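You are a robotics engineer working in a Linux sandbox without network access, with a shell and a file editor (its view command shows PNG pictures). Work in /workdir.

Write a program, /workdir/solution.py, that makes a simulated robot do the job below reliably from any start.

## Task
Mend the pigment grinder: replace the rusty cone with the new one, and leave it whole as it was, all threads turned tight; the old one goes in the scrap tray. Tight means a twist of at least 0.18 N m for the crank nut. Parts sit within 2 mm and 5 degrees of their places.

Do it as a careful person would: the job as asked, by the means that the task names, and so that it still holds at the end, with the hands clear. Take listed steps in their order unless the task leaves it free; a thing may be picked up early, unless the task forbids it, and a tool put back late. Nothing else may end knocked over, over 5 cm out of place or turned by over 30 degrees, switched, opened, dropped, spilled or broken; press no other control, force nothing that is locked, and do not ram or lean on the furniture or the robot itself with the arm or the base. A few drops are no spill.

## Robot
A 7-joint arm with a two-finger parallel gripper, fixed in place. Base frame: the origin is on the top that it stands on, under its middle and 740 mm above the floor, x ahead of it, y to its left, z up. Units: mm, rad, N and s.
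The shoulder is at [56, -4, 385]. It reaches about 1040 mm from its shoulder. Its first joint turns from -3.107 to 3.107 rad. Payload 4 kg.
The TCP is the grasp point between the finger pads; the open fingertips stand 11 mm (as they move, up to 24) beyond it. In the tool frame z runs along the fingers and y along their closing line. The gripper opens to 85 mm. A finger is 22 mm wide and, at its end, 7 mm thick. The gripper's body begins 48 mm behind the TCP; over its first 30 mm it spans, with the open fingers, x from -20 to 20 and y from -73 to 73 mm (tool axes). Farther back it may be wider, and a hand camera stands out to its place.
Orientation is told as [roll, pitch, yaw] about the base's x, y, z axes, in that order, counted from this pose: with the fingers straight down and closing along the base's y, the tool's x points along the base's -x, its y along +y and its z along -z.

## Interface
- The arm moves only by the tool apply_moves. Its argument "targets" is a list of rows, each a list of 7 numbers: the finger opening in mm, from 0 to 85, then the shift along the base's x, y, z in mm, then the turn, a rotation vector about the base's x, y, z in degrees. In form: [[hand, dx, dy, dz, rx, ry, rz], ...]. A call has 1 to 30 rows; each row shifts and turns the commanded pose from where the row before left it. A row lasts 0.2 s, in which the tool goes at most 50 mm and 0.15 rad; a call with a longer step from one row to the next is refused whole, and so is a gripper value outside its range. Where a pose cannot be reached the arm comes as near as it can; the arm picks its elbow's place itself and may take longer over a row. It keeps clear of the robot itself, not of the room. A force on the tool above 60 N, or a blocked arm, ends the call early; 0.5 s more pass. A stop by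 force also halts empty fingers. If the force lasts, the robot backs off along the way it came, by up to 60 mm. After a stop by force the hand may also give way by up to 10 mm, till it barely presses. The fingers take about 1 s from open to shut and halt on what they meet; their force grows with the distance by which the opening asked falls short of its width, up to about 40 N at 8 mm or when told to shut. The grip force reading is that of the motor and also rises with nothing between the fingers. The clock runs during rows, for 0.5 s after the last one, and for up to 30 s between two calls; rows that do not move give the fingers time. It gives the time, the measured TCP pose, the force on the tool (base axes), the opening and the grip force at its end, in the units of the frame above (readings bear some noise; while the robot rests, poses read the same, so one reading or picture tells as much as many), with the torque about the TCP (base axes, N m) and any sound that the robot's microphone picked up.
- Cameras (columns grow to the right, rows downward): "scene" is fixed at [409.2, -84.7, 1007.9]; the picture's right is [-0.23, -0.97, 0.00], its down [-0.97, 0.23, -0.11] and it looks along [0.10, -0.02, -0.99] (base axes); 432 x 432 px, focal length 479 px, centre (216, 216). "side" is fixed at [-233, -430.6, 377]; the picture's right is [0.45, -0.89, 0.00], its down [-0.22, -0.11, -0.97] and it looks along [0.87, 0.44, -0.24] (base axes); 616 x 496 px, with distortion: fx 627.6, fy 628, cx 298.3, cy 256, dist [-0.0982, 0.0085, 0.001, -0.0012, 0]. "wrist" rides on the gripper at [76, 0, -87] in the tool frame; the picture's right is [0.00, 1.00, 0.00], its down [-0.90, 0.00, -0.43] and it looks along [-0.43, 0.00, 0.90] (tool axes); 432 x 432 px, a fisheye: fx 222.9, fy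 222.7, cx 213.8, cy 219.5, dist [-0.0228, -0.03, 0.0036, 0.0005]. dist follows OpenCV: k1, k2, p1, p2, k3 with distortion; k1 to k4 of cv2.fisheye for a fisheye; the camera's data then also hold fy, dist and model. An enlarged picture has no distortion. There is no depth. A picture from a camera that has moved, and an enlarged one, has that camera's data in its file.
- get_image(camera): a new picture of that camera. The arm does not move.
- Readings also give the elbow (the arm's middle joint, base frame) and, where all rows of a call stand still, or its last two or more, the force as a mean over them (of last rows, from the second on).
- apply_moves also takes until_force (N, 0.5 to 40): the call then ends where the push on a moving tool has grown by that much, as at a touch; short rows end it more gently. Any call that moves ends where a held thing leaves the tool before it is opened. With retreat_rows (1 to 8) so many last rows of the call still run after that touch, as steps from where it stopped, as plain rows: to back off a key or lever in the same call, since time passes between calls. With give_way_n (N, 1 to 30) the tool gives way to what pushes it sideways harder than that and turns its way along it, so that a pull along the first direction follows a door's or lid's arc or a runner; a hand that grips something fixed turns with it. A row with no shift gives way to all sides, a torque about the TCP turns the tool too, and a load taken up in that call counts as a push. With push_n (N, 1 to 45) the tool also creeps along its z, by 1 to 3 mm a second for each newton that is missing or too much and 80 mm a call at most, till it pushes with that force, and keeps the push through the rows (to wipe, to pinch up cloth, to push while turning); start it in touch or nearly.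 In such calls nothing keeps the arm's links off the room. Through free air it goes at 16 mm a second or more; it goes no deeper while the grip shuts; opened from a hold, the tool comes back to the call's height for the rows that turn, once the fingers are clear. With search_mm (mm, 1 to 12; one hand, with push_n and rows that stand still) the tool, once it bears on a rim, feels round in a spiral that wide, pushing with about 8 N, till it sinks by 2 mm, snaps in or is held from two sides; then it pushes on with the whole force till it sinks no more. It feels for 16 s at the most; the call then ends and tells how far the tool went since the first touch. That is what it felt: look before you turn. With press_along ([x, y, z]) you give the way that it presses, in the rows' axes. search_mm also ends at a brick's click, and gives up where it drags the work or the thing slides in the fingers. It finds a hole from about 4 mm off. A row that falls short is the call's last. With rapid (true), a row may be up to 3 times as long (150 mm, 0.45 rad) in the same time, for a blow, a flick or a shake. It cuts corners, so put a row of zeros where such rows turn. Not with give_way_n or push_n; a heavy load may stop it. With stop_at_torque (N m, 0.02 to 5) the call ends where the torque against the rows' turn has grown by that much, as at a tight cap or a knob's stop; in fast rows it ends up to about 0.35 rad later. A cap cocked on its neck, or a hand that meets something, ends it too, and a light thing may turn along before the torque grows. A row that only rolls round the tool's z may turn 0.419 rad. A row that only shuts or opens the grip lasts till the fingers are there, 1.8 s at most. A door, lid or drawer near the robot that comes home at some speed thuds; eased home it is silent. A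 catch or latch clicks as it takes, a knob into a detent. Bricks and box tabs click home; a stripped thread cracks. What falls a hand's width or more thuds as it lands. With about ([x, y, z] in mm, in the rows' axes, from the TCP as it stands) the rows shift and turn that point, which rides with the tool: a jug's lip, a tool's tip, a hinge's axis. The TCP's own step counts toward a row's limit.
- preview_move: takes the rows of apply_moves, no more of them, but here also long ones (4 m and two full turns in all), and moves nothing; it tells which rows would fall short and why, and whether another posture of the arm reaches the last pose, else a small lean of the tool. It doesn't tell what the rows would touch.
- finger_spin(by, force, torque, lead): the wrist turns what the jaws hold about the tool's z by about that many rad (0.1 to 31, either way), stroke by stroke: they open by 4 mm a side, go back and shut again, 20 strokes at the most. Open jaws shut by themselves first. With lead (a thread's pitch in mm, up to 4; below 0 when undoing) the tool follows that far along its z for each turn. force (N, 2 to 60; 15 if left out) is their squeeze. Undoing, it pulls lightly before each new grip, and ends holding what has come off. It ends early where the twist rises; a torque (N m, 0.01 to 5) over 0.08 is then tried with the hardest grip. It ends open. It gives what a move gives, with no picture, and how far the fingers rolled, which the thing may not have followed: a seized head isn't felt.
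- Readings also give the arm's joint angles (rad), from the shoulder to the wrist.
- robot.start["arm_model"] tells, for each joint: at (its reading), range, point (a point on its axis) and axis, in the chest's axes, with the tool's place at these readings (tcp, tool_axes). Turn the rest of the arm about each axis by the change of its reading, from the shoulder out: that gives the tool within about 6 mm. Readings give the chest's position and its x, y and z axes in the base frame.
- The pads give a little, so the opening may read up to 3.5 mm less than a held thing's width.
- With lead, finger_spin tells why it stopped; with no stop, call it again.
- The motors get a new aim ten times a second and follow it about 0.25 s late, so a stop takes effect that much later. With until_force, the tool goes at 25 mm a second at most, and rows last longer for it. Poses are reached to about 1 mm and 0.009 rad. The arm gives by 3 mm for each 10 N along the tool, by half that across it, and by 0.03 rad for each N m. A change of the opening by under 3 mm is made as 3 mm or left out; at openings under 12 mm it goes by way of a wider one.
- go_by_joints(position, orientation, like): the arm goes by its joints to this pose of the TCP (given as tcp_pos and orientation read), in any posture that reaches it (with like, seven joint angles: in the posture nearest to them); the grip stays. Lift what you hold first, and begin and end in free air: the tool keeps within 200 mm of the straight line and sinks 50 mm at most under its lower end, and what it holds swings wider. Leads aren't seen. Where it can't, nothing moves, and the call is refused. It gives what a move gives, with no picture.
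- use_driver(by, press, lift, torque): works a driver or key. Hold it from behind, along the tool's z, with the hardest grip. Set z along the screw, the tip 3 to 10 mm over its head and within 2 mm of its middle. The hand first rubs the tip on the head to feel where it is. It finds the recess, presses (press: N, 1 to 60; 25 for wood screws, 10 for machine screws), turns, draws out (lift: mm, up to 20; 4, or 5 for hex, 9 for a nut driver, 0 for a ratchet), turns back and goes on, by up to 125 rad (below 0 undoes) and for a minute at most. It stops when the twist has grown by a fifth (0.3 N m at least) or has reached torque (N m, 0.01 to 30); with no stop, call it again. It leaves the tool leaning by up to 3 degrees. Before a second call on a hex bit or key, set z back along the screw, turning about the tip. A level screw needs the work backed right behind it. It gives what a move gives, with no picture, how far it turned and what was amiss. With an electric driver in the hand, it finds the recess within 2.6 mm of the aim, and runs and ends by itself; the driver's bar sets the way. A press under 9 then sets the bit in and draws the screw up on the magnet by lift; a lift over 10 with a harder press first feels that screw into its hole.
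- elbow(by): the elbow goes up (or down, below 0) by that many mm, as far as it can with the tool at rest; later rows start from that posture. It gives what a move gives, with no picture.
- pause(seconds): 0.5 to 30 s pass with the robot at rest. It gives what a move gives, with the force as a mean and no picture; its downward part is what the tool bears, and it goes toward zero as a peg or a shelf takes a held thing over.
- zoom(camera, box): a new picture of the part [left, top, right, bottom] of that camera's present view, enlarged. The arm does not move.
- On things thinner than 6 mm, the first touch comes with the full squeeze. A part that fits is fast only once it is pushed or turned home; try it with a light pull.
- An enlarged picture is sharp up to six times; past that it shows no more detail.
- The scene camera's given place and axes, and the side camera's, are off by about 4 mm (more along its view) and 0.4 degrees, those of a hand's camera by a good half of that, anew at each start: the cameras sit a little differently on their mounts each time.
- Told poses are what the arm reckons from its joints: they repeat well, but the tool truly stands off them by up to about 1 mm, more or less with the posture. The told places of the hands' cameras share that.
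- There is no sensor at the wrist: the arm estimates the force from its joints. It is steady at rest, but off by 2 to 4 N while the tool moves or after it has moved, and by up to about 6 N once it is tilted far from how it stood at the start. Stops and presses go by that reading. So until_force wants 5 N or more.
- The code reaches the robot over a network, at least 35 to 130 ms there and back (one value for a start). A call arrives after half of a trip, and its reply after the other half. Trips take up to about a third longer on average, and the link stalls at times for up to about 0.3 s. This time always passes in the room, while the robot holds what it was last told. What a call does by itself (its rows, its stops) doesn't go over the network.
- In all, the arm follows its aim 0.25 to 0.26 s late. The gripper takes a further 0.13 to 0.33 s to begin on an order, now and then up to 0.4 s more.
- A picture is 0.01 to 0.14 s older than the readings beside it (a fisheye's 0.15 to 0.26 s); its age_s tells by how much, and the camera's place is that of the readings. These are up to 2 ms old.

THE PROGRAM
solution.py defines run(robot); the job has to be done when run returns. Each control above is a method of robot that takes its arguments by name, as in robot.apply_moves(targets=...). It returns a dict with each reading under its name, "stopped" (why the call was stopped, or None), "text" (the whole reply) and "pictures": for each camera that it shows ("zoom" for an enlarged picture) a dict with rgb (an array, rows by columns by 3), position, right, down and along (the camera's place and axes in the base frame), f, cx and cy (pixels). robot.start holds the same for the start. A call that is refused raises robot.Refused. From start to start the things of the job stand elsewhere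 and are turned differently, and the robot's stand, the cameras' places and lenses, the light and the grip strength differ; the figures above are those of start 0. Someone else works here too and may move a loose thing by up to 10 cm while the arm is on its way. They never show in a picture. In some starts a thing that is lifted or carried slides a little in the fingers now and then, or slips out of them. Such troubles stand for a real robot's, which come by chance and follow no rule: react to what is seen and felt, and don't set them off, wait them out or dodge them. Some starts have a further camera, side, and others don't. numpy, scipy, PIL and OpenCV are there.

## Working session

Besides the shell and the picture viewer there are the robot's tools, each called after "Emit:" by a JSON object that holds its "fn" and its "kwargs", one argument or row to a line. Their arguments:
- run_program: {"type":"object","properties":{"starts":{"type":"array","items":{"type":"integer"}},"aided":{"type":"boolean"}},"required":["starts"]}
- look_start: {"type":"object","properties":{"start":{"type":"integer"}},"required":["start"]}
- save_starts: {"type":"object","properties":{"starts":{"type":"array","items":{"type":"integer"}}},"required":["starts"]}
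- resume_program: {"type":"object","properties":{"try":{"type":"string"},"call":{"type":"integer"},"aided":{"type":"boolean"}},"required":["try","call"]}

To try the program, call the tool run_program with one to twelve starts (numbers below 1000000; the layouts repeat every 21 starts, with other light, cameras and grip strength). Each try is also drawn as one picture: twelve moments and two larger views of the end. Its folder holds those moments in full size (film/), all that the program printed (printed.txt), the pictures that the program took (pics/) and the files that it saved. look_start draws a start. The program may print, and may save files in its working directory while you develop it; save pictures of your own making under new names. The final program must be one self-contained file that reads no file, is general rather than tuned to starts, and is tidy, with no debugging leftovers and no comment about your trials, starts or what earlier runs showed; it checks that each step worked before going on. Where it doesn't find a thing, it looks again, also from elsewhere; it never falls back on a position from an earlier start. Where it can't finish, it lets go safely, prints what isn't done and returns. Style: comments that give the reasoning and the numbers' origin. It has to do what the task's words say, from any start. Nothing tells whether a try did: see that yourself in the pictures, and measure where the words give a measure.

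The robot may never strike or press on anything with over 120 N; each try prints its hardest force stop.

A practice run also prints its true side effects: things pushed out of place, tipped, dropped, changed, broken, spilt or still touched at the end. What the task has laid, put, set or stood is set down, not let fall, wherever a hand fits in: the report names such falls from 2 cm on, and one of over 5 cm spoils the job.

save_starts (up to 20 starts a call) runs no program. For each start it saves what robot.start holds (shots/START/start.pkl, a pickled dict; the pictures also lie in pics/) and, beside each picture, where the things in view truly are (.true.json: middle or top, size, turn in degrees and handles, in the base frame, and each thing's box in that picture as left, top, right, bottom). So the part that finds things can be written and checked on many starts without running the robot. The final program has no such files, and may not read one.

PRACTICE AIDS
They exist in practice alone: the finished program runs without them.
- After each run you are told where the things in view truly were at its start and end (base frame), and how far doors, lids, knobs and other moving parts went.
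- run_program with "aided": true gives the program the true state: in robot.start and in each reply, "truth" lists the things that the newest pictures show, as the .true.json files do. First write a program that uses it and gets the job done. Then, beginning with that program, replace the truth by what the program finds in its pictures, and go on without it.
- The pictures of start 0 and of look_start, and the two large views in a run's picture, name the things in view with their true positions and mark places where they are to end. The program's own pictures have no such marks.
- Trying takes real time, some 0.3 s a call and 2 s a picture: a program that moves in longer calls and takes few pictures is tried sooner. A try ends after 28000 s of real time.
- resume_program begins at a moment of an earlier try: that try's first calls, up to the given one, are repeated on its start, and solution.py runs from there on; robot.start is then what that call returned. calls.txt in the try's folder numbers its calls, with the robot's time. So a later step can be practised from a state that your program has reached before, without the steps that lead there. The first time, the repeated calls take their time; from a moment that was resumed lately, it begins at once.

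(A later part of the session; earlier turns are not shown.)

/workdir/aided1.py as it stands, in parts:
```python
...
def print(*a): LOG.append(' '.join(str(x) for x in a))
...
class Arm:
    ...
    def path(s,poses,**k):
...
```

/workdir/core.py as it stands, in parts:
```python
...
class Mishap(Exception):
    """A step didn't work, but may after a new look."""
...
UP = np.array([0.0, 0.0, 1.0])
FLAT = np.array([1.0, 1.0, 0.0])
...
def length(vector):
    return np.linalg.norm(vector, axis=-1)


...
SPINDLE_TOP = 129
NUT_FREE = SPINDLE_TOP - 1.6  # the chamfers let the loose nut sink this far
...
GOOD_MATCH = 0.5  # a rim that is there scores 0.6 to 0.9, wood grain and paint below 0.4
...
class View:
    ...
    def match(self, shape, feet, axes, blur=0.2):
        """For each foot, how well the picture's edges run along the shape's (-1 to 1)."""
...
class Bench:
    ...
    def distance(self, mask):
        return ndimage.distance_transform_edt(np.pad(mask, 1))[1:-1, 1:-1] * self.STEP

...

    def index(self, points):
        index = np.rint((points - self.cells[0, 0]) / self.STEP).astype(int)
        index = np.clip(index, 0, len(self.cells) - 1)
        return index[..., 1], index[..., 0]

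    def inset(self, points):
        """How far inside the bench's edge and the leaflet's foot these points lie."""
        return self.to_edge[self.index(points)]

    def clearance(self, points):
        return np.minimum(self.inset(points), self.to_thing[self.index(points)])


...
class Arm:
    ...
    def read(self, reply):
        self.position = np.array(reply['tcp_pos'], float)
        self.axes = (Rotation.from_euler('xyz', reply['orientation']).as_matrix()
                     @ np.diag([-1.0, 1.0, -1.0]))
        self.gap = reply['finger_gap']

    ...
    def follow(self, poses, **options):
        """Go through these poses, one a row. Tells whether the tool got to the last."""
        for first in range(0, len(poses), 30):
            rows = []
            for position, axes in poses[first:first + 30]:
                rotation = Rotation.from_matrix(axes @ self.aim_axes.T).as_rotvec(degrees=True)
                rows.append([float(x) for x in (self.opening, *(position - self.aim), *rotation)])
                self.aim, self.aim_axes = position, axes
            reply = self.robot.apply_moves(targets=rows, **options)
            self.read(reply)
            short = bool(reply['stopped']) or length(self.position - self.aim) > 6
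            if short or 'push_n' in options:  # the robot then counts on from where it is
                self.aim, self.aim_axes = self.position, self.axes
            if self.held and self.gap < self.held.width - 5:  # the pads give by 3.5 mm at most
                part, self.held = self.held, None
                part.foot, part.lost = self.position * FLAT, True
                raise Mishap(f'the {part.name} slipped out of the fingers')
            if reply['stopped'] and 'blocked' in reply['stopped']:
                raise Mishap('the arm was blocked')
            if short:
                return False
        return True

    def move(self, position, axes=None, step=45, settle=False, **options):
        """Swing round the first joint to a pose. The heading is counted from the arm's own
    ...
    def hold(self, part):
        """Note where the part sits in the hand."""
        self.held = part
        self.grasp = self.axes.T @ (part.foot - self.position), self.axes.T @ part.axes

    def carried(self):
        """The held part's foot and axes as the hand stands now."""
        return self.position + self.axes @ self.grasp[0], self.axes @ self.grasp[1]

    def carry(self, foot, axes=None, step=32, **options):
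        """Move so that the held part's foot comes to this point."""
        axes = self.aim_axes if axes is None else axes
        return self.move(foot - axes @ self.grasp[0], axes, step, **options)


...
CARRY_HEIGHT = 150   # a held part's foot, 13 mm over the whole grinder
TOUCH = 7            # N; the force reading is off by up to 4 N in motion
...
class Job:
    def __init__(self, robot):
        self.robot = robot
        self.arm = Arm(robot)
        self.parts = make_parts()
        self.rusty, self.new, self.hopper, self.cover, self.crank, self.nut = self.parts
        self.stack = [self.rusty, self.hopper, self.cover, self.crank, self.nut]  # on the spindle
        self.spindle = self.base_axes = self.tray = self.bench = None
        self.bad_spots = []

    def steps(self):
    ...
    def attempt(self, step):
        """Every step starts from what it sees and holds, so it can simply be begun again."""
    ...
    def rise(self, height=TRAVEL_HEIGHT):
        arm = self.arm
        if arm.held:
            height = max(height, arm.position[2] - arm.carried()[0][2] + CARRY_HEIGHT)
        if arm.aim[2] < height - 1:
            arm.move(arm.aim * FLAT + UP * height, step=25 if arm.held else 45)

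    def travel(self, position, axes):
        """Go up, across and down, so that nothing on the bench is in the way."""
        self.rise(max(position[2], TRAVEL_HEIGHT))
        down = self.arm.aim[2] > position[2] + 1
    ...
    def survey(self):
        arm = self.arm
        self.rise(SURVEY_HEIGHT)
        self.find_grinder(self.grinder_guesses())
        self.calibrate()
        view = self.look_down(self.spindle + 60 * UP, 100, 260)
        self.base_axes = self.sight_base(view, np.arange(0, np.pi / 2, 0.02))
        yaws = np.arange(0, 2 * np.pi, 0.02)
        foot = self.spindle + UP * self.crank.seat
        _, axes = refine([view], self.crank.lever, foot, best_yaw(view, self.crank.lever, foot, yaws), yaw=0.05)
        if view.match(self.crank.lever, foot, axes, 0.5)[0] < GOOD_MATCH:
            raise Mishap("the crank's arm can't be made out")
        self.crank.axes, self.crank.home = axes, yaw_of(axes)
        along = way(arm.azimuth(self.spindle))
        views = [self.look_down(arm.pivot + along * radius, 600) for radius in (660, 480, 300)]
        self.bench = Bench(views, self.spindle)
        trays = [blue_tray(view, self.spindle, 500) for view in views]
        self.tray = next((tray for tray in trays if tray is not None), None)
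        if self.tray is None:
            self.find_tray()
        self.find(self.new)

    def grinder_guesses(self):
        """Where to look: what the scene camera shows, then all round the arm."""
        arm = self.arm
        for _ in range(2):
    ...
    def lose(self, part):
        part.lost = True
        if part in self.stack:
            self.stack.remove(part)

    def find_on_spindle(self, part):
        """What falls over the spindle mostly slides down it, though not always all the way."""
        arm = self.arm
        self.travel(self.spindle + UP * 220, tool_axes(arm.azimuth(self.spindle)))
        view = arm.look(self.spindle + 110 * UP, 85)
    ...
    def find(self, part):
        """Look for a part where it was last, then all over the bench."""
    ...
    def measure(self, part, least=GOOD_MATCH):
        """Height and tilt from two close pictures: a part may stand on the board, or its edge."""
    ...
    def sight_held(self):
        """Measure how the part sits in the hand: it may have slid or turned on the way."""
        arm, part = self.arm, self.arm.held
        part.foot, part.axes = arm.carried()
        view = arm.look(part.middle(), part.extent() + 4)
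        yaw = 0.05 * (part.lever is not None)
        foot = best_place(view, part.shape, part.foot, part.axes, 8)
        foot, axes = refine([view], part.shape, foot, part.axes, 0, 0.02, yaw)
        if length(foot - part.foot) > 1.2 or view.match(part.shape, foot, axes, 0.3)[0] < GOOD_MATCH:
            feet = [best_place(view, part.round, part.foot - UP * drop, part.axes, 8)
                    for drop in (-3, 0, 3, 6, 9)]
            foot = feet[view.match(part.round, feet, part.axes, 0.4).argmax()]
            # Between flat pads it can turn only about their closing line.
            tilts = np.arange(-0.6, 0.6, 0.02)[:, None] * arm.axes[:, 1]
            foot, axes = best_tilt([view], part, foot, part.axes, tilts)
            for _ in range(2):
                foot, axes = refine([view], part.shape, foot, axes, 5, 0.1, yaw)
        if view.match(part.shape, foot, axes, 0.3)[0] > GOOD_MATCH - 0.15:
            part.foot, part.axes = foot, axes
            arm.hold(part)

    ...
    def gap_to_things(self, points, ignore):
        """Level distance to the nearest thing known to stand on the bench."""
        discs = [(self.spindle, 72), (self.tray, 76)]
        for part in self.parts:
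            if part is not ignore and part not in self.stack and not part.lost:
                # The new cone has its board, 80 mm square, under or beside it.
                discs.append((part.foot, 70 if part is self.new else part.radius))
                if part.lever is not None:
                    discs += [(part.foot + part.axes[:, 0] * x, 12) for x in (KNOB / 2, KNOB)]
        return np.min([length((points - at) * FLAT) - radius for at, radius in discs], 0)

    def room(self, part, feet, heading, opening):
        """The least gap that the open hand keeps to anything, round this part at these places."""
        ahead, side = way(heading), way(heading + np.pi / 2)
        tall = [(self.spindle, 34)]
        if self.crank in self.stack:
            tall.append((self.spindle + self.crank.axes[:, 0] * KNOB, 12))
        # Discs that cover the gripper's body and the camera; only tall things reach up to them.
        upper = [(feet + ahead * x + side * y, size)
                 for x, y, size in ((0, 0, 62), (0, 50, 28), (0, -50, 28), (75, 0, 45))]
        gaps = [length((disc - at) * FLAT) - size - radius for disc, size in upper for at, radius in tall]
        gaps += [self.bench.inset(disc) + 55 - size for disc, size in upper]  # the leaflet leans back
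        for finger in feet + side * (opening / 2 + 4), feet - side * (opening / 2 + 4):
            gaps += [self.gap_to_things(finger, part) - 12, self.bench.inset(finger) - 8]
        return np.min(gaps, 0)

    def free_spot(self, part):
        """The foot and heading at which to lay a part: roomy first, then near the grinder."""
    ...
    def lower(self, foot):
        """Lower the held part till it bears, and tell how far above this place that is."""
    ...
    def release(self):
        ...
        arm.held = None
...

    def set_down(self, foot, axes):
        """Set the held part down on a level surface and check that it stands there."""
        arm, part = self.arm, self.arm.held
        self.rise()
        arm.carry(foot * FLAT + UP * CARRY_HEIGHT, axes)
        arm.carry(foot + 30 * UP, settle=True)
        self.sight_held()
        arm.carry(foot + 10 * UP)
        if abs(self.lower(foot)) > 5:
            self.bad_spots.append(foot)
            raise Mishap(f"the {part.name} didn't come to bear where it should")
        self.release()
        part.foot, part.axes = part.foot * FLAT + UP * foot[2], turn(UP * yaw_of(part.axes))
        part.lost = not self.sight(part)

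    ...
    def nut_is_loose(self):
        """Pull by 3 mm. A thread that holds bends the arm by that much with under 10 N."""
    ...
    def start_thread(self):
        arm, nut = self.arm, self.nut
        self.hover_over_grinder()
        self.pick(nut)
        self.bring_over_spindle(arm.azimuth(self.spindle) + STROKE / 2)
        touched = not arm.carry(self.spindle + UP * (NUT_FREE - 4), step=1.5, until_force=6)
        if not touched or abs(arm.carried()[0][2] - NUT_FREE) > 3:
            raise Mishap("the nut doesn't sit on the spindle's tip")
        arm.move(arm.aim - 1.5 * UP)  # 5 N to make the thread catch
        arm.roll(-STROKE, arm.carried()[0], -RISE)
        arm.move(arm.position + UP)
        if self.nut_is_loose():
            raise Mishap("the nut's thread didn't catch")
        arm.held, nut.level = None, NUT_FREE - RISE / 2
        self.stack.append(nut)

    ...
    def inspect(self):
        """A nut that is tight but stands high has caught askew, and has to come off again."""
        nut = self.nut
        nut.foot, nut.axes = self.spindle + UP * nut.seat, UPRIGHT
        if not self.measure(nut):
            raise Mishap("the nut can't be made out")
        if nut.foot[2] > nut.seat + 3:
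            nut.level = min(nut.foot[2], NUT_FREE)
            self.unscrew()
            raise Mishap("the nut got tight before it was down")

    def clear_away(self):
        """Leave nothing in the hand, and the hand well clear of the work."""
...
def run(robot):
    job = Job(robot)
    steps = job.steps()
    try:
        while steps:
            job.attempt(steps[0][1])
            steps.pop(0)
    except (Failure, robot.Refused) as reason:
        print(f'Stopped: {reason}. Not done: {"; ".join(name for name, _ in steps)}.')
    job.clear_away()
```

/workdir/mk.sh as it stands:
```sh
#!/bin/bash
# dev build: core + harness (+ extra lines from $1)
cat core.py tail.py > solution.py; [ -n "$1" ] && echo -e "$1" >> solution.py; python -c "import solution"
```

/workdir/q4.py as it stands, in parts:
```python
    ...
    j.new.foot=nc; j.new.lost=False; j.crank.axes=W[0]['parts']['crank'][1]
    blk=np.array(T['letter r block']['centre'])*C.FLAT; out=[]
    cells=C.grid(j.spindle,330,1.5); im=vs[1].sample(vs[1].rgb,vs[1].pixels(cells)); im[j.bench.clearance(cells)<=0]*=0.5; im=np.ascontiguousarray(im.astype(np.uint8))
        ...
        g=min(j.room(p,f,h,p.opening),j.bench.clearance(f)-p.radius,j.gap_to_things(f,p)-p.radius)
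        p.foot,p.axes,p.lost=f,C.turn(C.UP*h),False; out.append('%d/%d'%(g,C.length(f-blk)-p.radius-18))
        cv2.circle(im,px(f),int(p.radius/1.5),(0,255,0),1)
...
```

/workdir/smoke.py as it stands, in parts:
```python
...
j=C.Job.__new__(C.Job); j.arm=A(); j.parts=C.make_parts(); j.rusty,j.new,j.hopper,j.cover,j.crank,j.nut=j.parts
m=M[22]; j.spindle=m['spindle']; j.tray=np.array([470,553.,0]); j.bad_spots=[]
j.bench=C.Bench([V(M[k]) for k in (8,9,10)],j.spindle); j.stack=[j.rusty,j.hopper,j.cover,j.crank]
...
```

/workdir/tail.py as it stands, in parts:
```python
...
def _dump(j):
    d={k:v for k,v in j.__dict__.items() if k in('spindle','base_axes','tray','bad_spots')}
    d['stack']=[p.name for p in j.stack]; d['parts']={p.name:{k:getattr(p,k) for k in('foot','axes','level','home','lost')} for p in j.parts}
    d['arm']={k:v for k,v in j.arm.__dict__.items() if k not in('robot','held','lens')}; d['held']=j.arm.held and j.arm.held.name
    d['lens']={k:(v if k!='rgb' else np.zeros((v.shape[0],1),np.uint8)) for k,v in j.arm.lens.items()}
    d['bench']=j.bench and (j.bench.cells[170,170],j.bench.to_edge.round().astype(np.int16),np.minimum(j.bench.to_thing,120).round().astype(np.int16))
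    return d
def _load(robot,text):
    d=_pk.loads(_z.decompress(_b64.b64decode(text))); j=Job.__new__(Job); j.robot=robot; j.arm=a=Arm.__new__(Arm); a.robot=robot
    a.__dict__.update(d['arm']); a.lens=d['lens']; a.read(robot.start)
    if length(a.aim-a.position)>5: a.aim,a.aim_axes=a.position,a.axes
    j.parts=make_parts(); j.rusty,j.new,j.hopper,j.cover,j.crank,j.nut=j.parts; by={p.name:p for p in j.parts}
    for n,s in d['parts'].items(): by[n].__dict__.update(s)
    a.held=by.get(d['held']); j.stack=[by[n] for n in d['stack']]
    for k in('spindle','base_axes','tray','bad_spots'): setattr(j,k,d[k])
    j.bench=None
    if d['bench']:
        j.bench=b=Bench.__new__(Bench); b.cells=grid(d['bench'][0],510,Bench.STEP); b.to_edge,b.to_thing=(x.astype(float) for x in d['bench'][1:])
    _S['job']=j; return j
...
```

View /workdir/pics/q1.png

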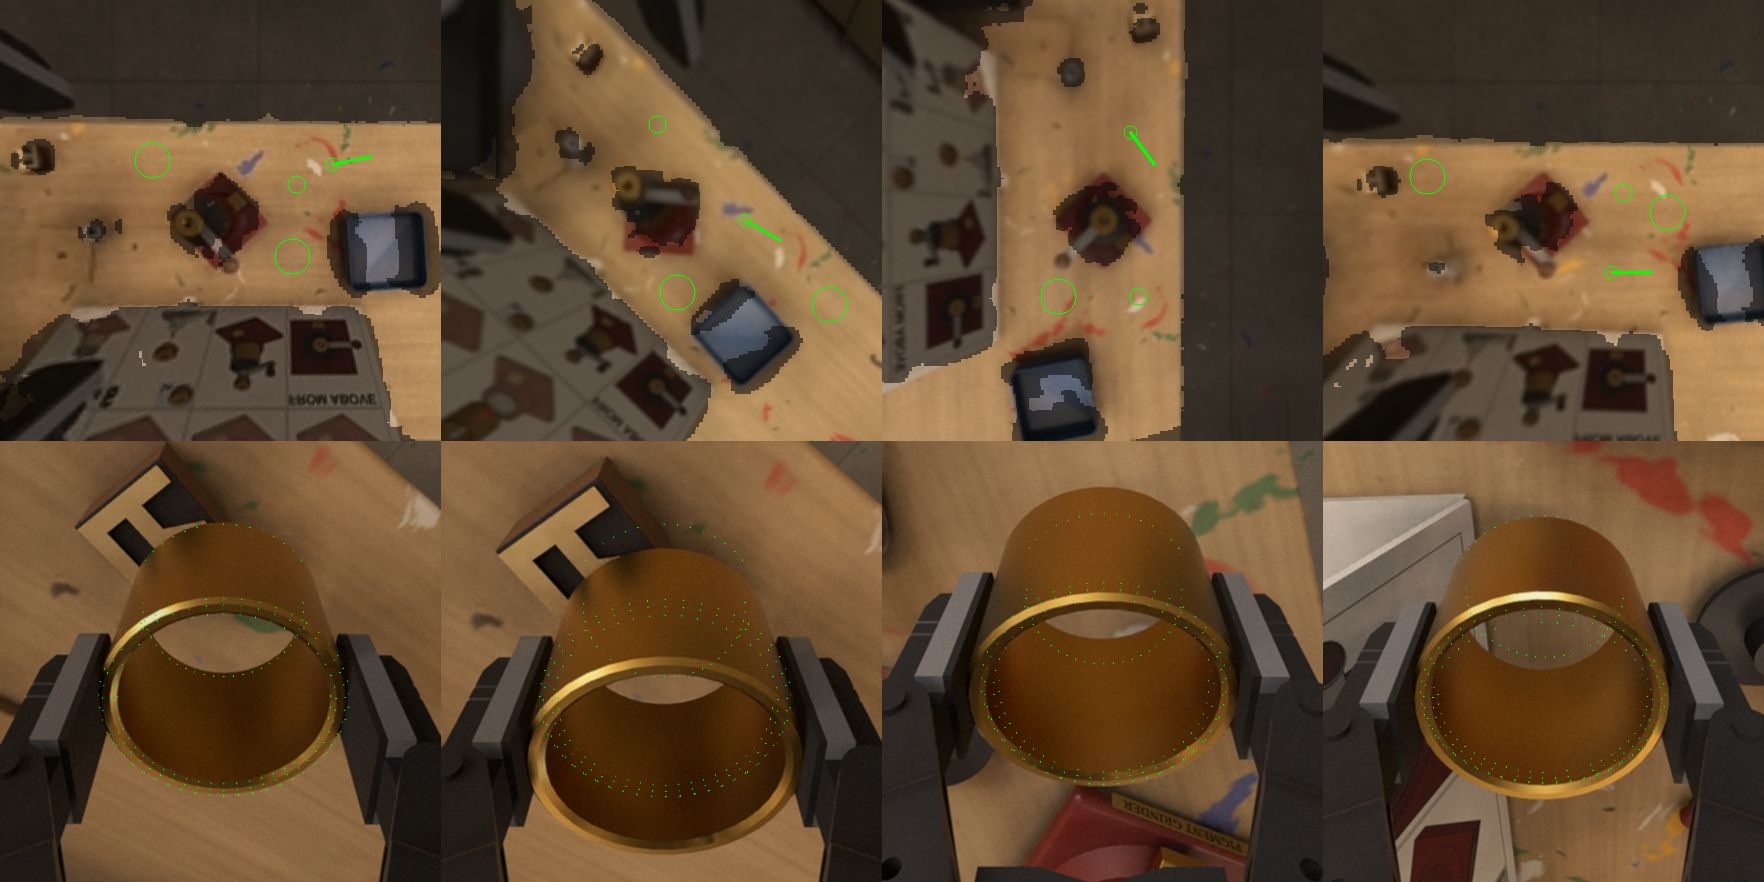

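```bash
cd /workdir && python - <<'E'
s=open('core.py').read()
def rep(a,b,n=1):
    global s
    assert s.count(a)==n,(a,s.count(a)); s=s.replace(a,b)
rep("""    def index(self, points):
""","""    def forget(self, point, radius):
        self.to_thing = self.distance((self.to_thing > 0) | (length(self.cells - point * FLAT) < radius))

    def index(self, points):
""")
rep("""        self.find(self.new)

""","""        self.find(self.new)
        self.bench.forget(self.new.foot, 45)  # it is kept track of as a part
        self.kept_free = [self.free_spot(self.hopper)[0]]  # the widest grip has the first choice

""")
rep("""        self.bad_spots = []
""","""        self.bad_spots, self.kept_free = [], []
""")
rep("""            gaps += [self.gap_to_things(finger, part) - 12, self.bench.inset(finger) - 8]
""","""            gaps += [self.gap_to_things(finger, part) - 12, self.bench.clearance(finger) - 10]
""")
rep("""        discs = [(self.spindle, 72), (self.tray, 76)]
""","""        discs = [(self.spindle, 72), (self.tray, 76)]
        if self.hopper in self.stack and ignore is not self.hopper:
            discs += [(spot, 45) for spot in self.kept_free]
""")
rep("""                    for drop in (-3, 0, 3, 6, 9)]""","""                    for drop in range(-12, 13, 3)]""")
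rep("""        if view.match(part.shape, foot, axes, 0.3)[0] > GOOD_MATCH - 0.15:
            part.foot, part.axes = foot, axes
            arm.hold(part)""","""        if view.match(part.shape, foot, axes, 0.3)[0] > GOOD_MATCH - 0.05:
            part.foot, part.axes = foot, axes
            arm.hold(part)""")
rep("""        arm.carry(foot + 30 * UP, settle=True)
        self.sight_held()
        arm.carry(foot + 10 * UP)
        if abs(self.lower(foot)) > 5:
""","""        arm.carry(foot + 40 * UP, settle=True)
        self.sight_held()
        arm.carry(foot + 6 * UP, step=5, until_force=TOUCH)
        if abs(self.lower(foot)) > 4:
""")
rep("""        if arm.held:
            height = max(height, arm.position[2] - arm.carried()[0][2] + CARRY_HEIGHT)
""","""        if arm.held:
            foot = arm.carried()[0]
            height = max(height, arm.position[2] - foot[2] + CARRY_HEIGHT)
            if length((foot - self.spindle) * FLAT) < 10 and foot[2] < SPINDLE_TOP + 3:
                # Slowly off the spindle: a part that sticks would lift the whole grinder.
                if not arm.move(arm.aim + UP * (SPINDLE_TOP + 6 - foot[2]), step=5, until_force=15):
                    raise Mishap(f'the {arm.held.name} sticks on the spindle')
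""")
rep("""            self.stack.remove(part)
            over = part.foot * FLAT + UP * (SPINDLE_TOP + 6)
            if not arm.carry(over, step=5, until_force=25):
                raise Mishap(f'the {part.name} sticks on the spindle')
        self.rise()
""","""            self.stack.remove(part)
        self.rise()
""")
rep("""        touched = not arm.carry(self.spindle + UP * (NUT_FREE - 4), step=1.5, until_force=6)
        if not touched or abs(arm.carried()[0][2] - NUT_FREE) > 3:
            raise Mishap("the nut doesn't sit on the spindle's tip")
        arm.move(arm.aim - 1.5 * UP)  # 5 N to make the thread catch
""","""        arm.move(arm.aim - 13 * UP, step=1.5, until_force=6)
        if arm.carried()[0][2] > NUT_FREE + 2.5:  # it may have slid down in the fingers
            self.sight_held()
        # A push alone may make the thread catch, so a nut is given up only if it is loose.
        if abs(arm.carried()[0][2] - NUT_FREE) > 3 and self.nut_is_loose():
            raise Mishap("the nut doesn't sit on the spindle's tip")
        arm.move(arm.aim * FLAT + UP * (arm.position[2] - 1.5))  # 5 N
""")
rep("""        if not self.measure(nut):
""","""        if not self.measure(nut, GOOD_MATCH - 0.15):
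""")
open('core.py','w').write(s)
s=open('q4.py').read()
s=s.replace("    blk=np.array(T['letter","    j.kept_free=[]; j.bench.forget(nc,45); j.kept_free=[j.free_spot(j.hopper)[0]]\n    blk=np.array(T['letter")
s=s.replace("'%d/%d'%(g,C.length(f-blk)-p.radius-18)","'%d'%g")
open('q4.py','w').write(s)
s=open('tail.py').read()
s=s.replace("'tray','bad_spots')","'tray','bad_spots','kept_free')").replace("setattr(j,k,d[k])","setattr(j,k,d.get(k,[]))")
open('tail.py','w').write(s)
E
python q4.py 021_start33 021_start27 021_start24 021_start39; grep -h "until_f=6" runs/021*/log.txt runs/018*/log.txt | sed 's/.*) F (//; s/).*gap/ /' | awk '{printf "%s%s ", $3, ($5=="" ? "-" : "S")}'; grep -h "until_f=25" runs/021*/log.txt | grep -c stopped
```

```text
12_0 31 31 30 30 | 12_1 30 29 26 30 | 12_10 30 31 23 31 | 12_12 31 25 31 31 | 12_13 26 18 29 30 | 12_17 29 34 30 32 | 12_19 24 22 28 33 | 12_2 31 24 29 33 | 12_3 26 23 23 31 | 12_4 32 20 13 29 | 12_5 30 30 30 31 | 12_7 30 26 29 30 | 18_0 31 31 30 30 | 18_1 29 29 26 30 | 18_10 30 30 23 31 | 18_11 31 30 31 31 | 18_12 31 25 34 31 | 18_14 26 26 14 31 | 18_15 16 26 23 21 | 18_2 31 24 31 33 | 18_4 31 23 19 29 | 18_7 30 26 29 30 | 18_8 29 28 23 30 | 18_9 27 26 12 30 | 21_24 26 20 26 31 | 21_26 30 30 29 31 | 21_27 23 30 19 14 | 21_28 30 33 29 30 | 21_29 29 28 23 30 | 21_32 31 30 31 31 | 21_33 31 22 29 31 | 21_34 26 41 26 31 | 21_37 31 31 30 30 | 21_38 30 33 30 32 | 21_39 29 31 25 32 | 21_40 24 22 28 33 | 0.50- 0.80- -0.10- 0.30- -1.30- 2.00- 1.10- 7.10- 2.00- 2.60- -1.40- 0.90- 2.10- 2.10- -1.30- 0.90- 2.00- 0.80- 1.10- 1.80- 0.60- -0.50- 0
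```

```bash
cd /workdir && python - <<'E'
s=open('core.py').read()
def rep(a,b,n=1):
    global s
    assert s.count(a)==n,(a,s.count(a)); s=s.replace(a,b)
rep("""            foot = arm.carried()[0]
            height = max(height, arm.position[2] - foot[2] + CARRY_HEIGHT)
            if length((foot - self.spindle) * FLAT) < 10 and foot[2] < SPINDLE_TOP + 3:
                # Slowly off the spindle: a part that sticks would lift the whole grinder.
                if not arm.move(arm.aim + UP * (SPINDLE_TOP + 6 - foot[2]), step=5, until_force=15):
                    raise Mishap(f'the {arm.held.name} sticks on the spindle')
        if arm.aim[2] < height - 1:
            arm.move(arm.aim * FLAT + UP * height, step=25 if arm.held else 45)
""","""            foot = arm.carried()[0]
            height = max(height, arm.position[2] - foot[2] + CARRY_HEIGHT)
            if length((foot - self.spindle) * FLAT) < 10 and foot[2] < SPINDLE_TOP + 3:
                self.draw_off(arm.held, foot[2])
        if arm.aim[2] < height - 1:
            arm.move(arm.aim * FLAT + UP * height, step=25 if arm.held else 45)

    def draw_off(self, part, level):
        \"\"\"Slowly up the spindle: a part that sticks would lift the whole grinder.\"\"\"
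        arm = self.arm
        start = arm.aim
        if not arm.move(start + UP * (SPINDLE_TOP + 6 - level), step=5, until_force=15):
            arm.move(start, step=5, until_force=15)
            self.release()
            part.level = np.clip(level, part.seat, NUT_FREE - 0.5)
            self.stack.append(part)
            raise Mishap(f'the {part.name} sticks on the spindle')
""")
rep("""            rows = []
            for position, axes in poses[first:first + 30]:
                rotation = Rotation.from_matrix(axes @ self.aim_axes.T).as_rotvec(degrees=True)
                rows.append([float(x) for x in (self.opening, *(position - self.aim), *rotation)])
                self.aim, self.aim_axes = position, axes
            reply = self.robot.apply_moves(targets=rows, **options)
            self.read(reply)
""","""            path = [(self.aim, self.aim_axes)] + poses[first:first + 30]
            rows = []
            for (start, start_axes), (end, end_axes) in zip(path, path[1:]):
                rotation = Rotation.from_matrix(end_axes @ start_axes.T).as_rotvec(degrees=True)
                rows.append([float(x) for x in (self.opening, *(end - start), *rotation)])
            reply = self.robot.apply_moves(targets=rows, **options)
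            self.aim, self.aim_axes = path[-1]
            self.read(reply)
""")
rep("""    job.clear_away()
""","""    try:
        job.attempt(job.clear_away)
    except (Failure, robot.Refused) as reason:
        print(f"The hand couldn't be taken clear: {reason}.")
""")
open('core.py','w').write(s)
E
sed -i 's/j.bad_spots=\[\]/j.bad_spots=[]; j.kept_free=[]/' smoke.py; python smoke.py | tail -2 && ./mk.sh
```

```text
crank 90 46 [445. 384.   0.]
nut 57 37 [433. 414.   0.]
```

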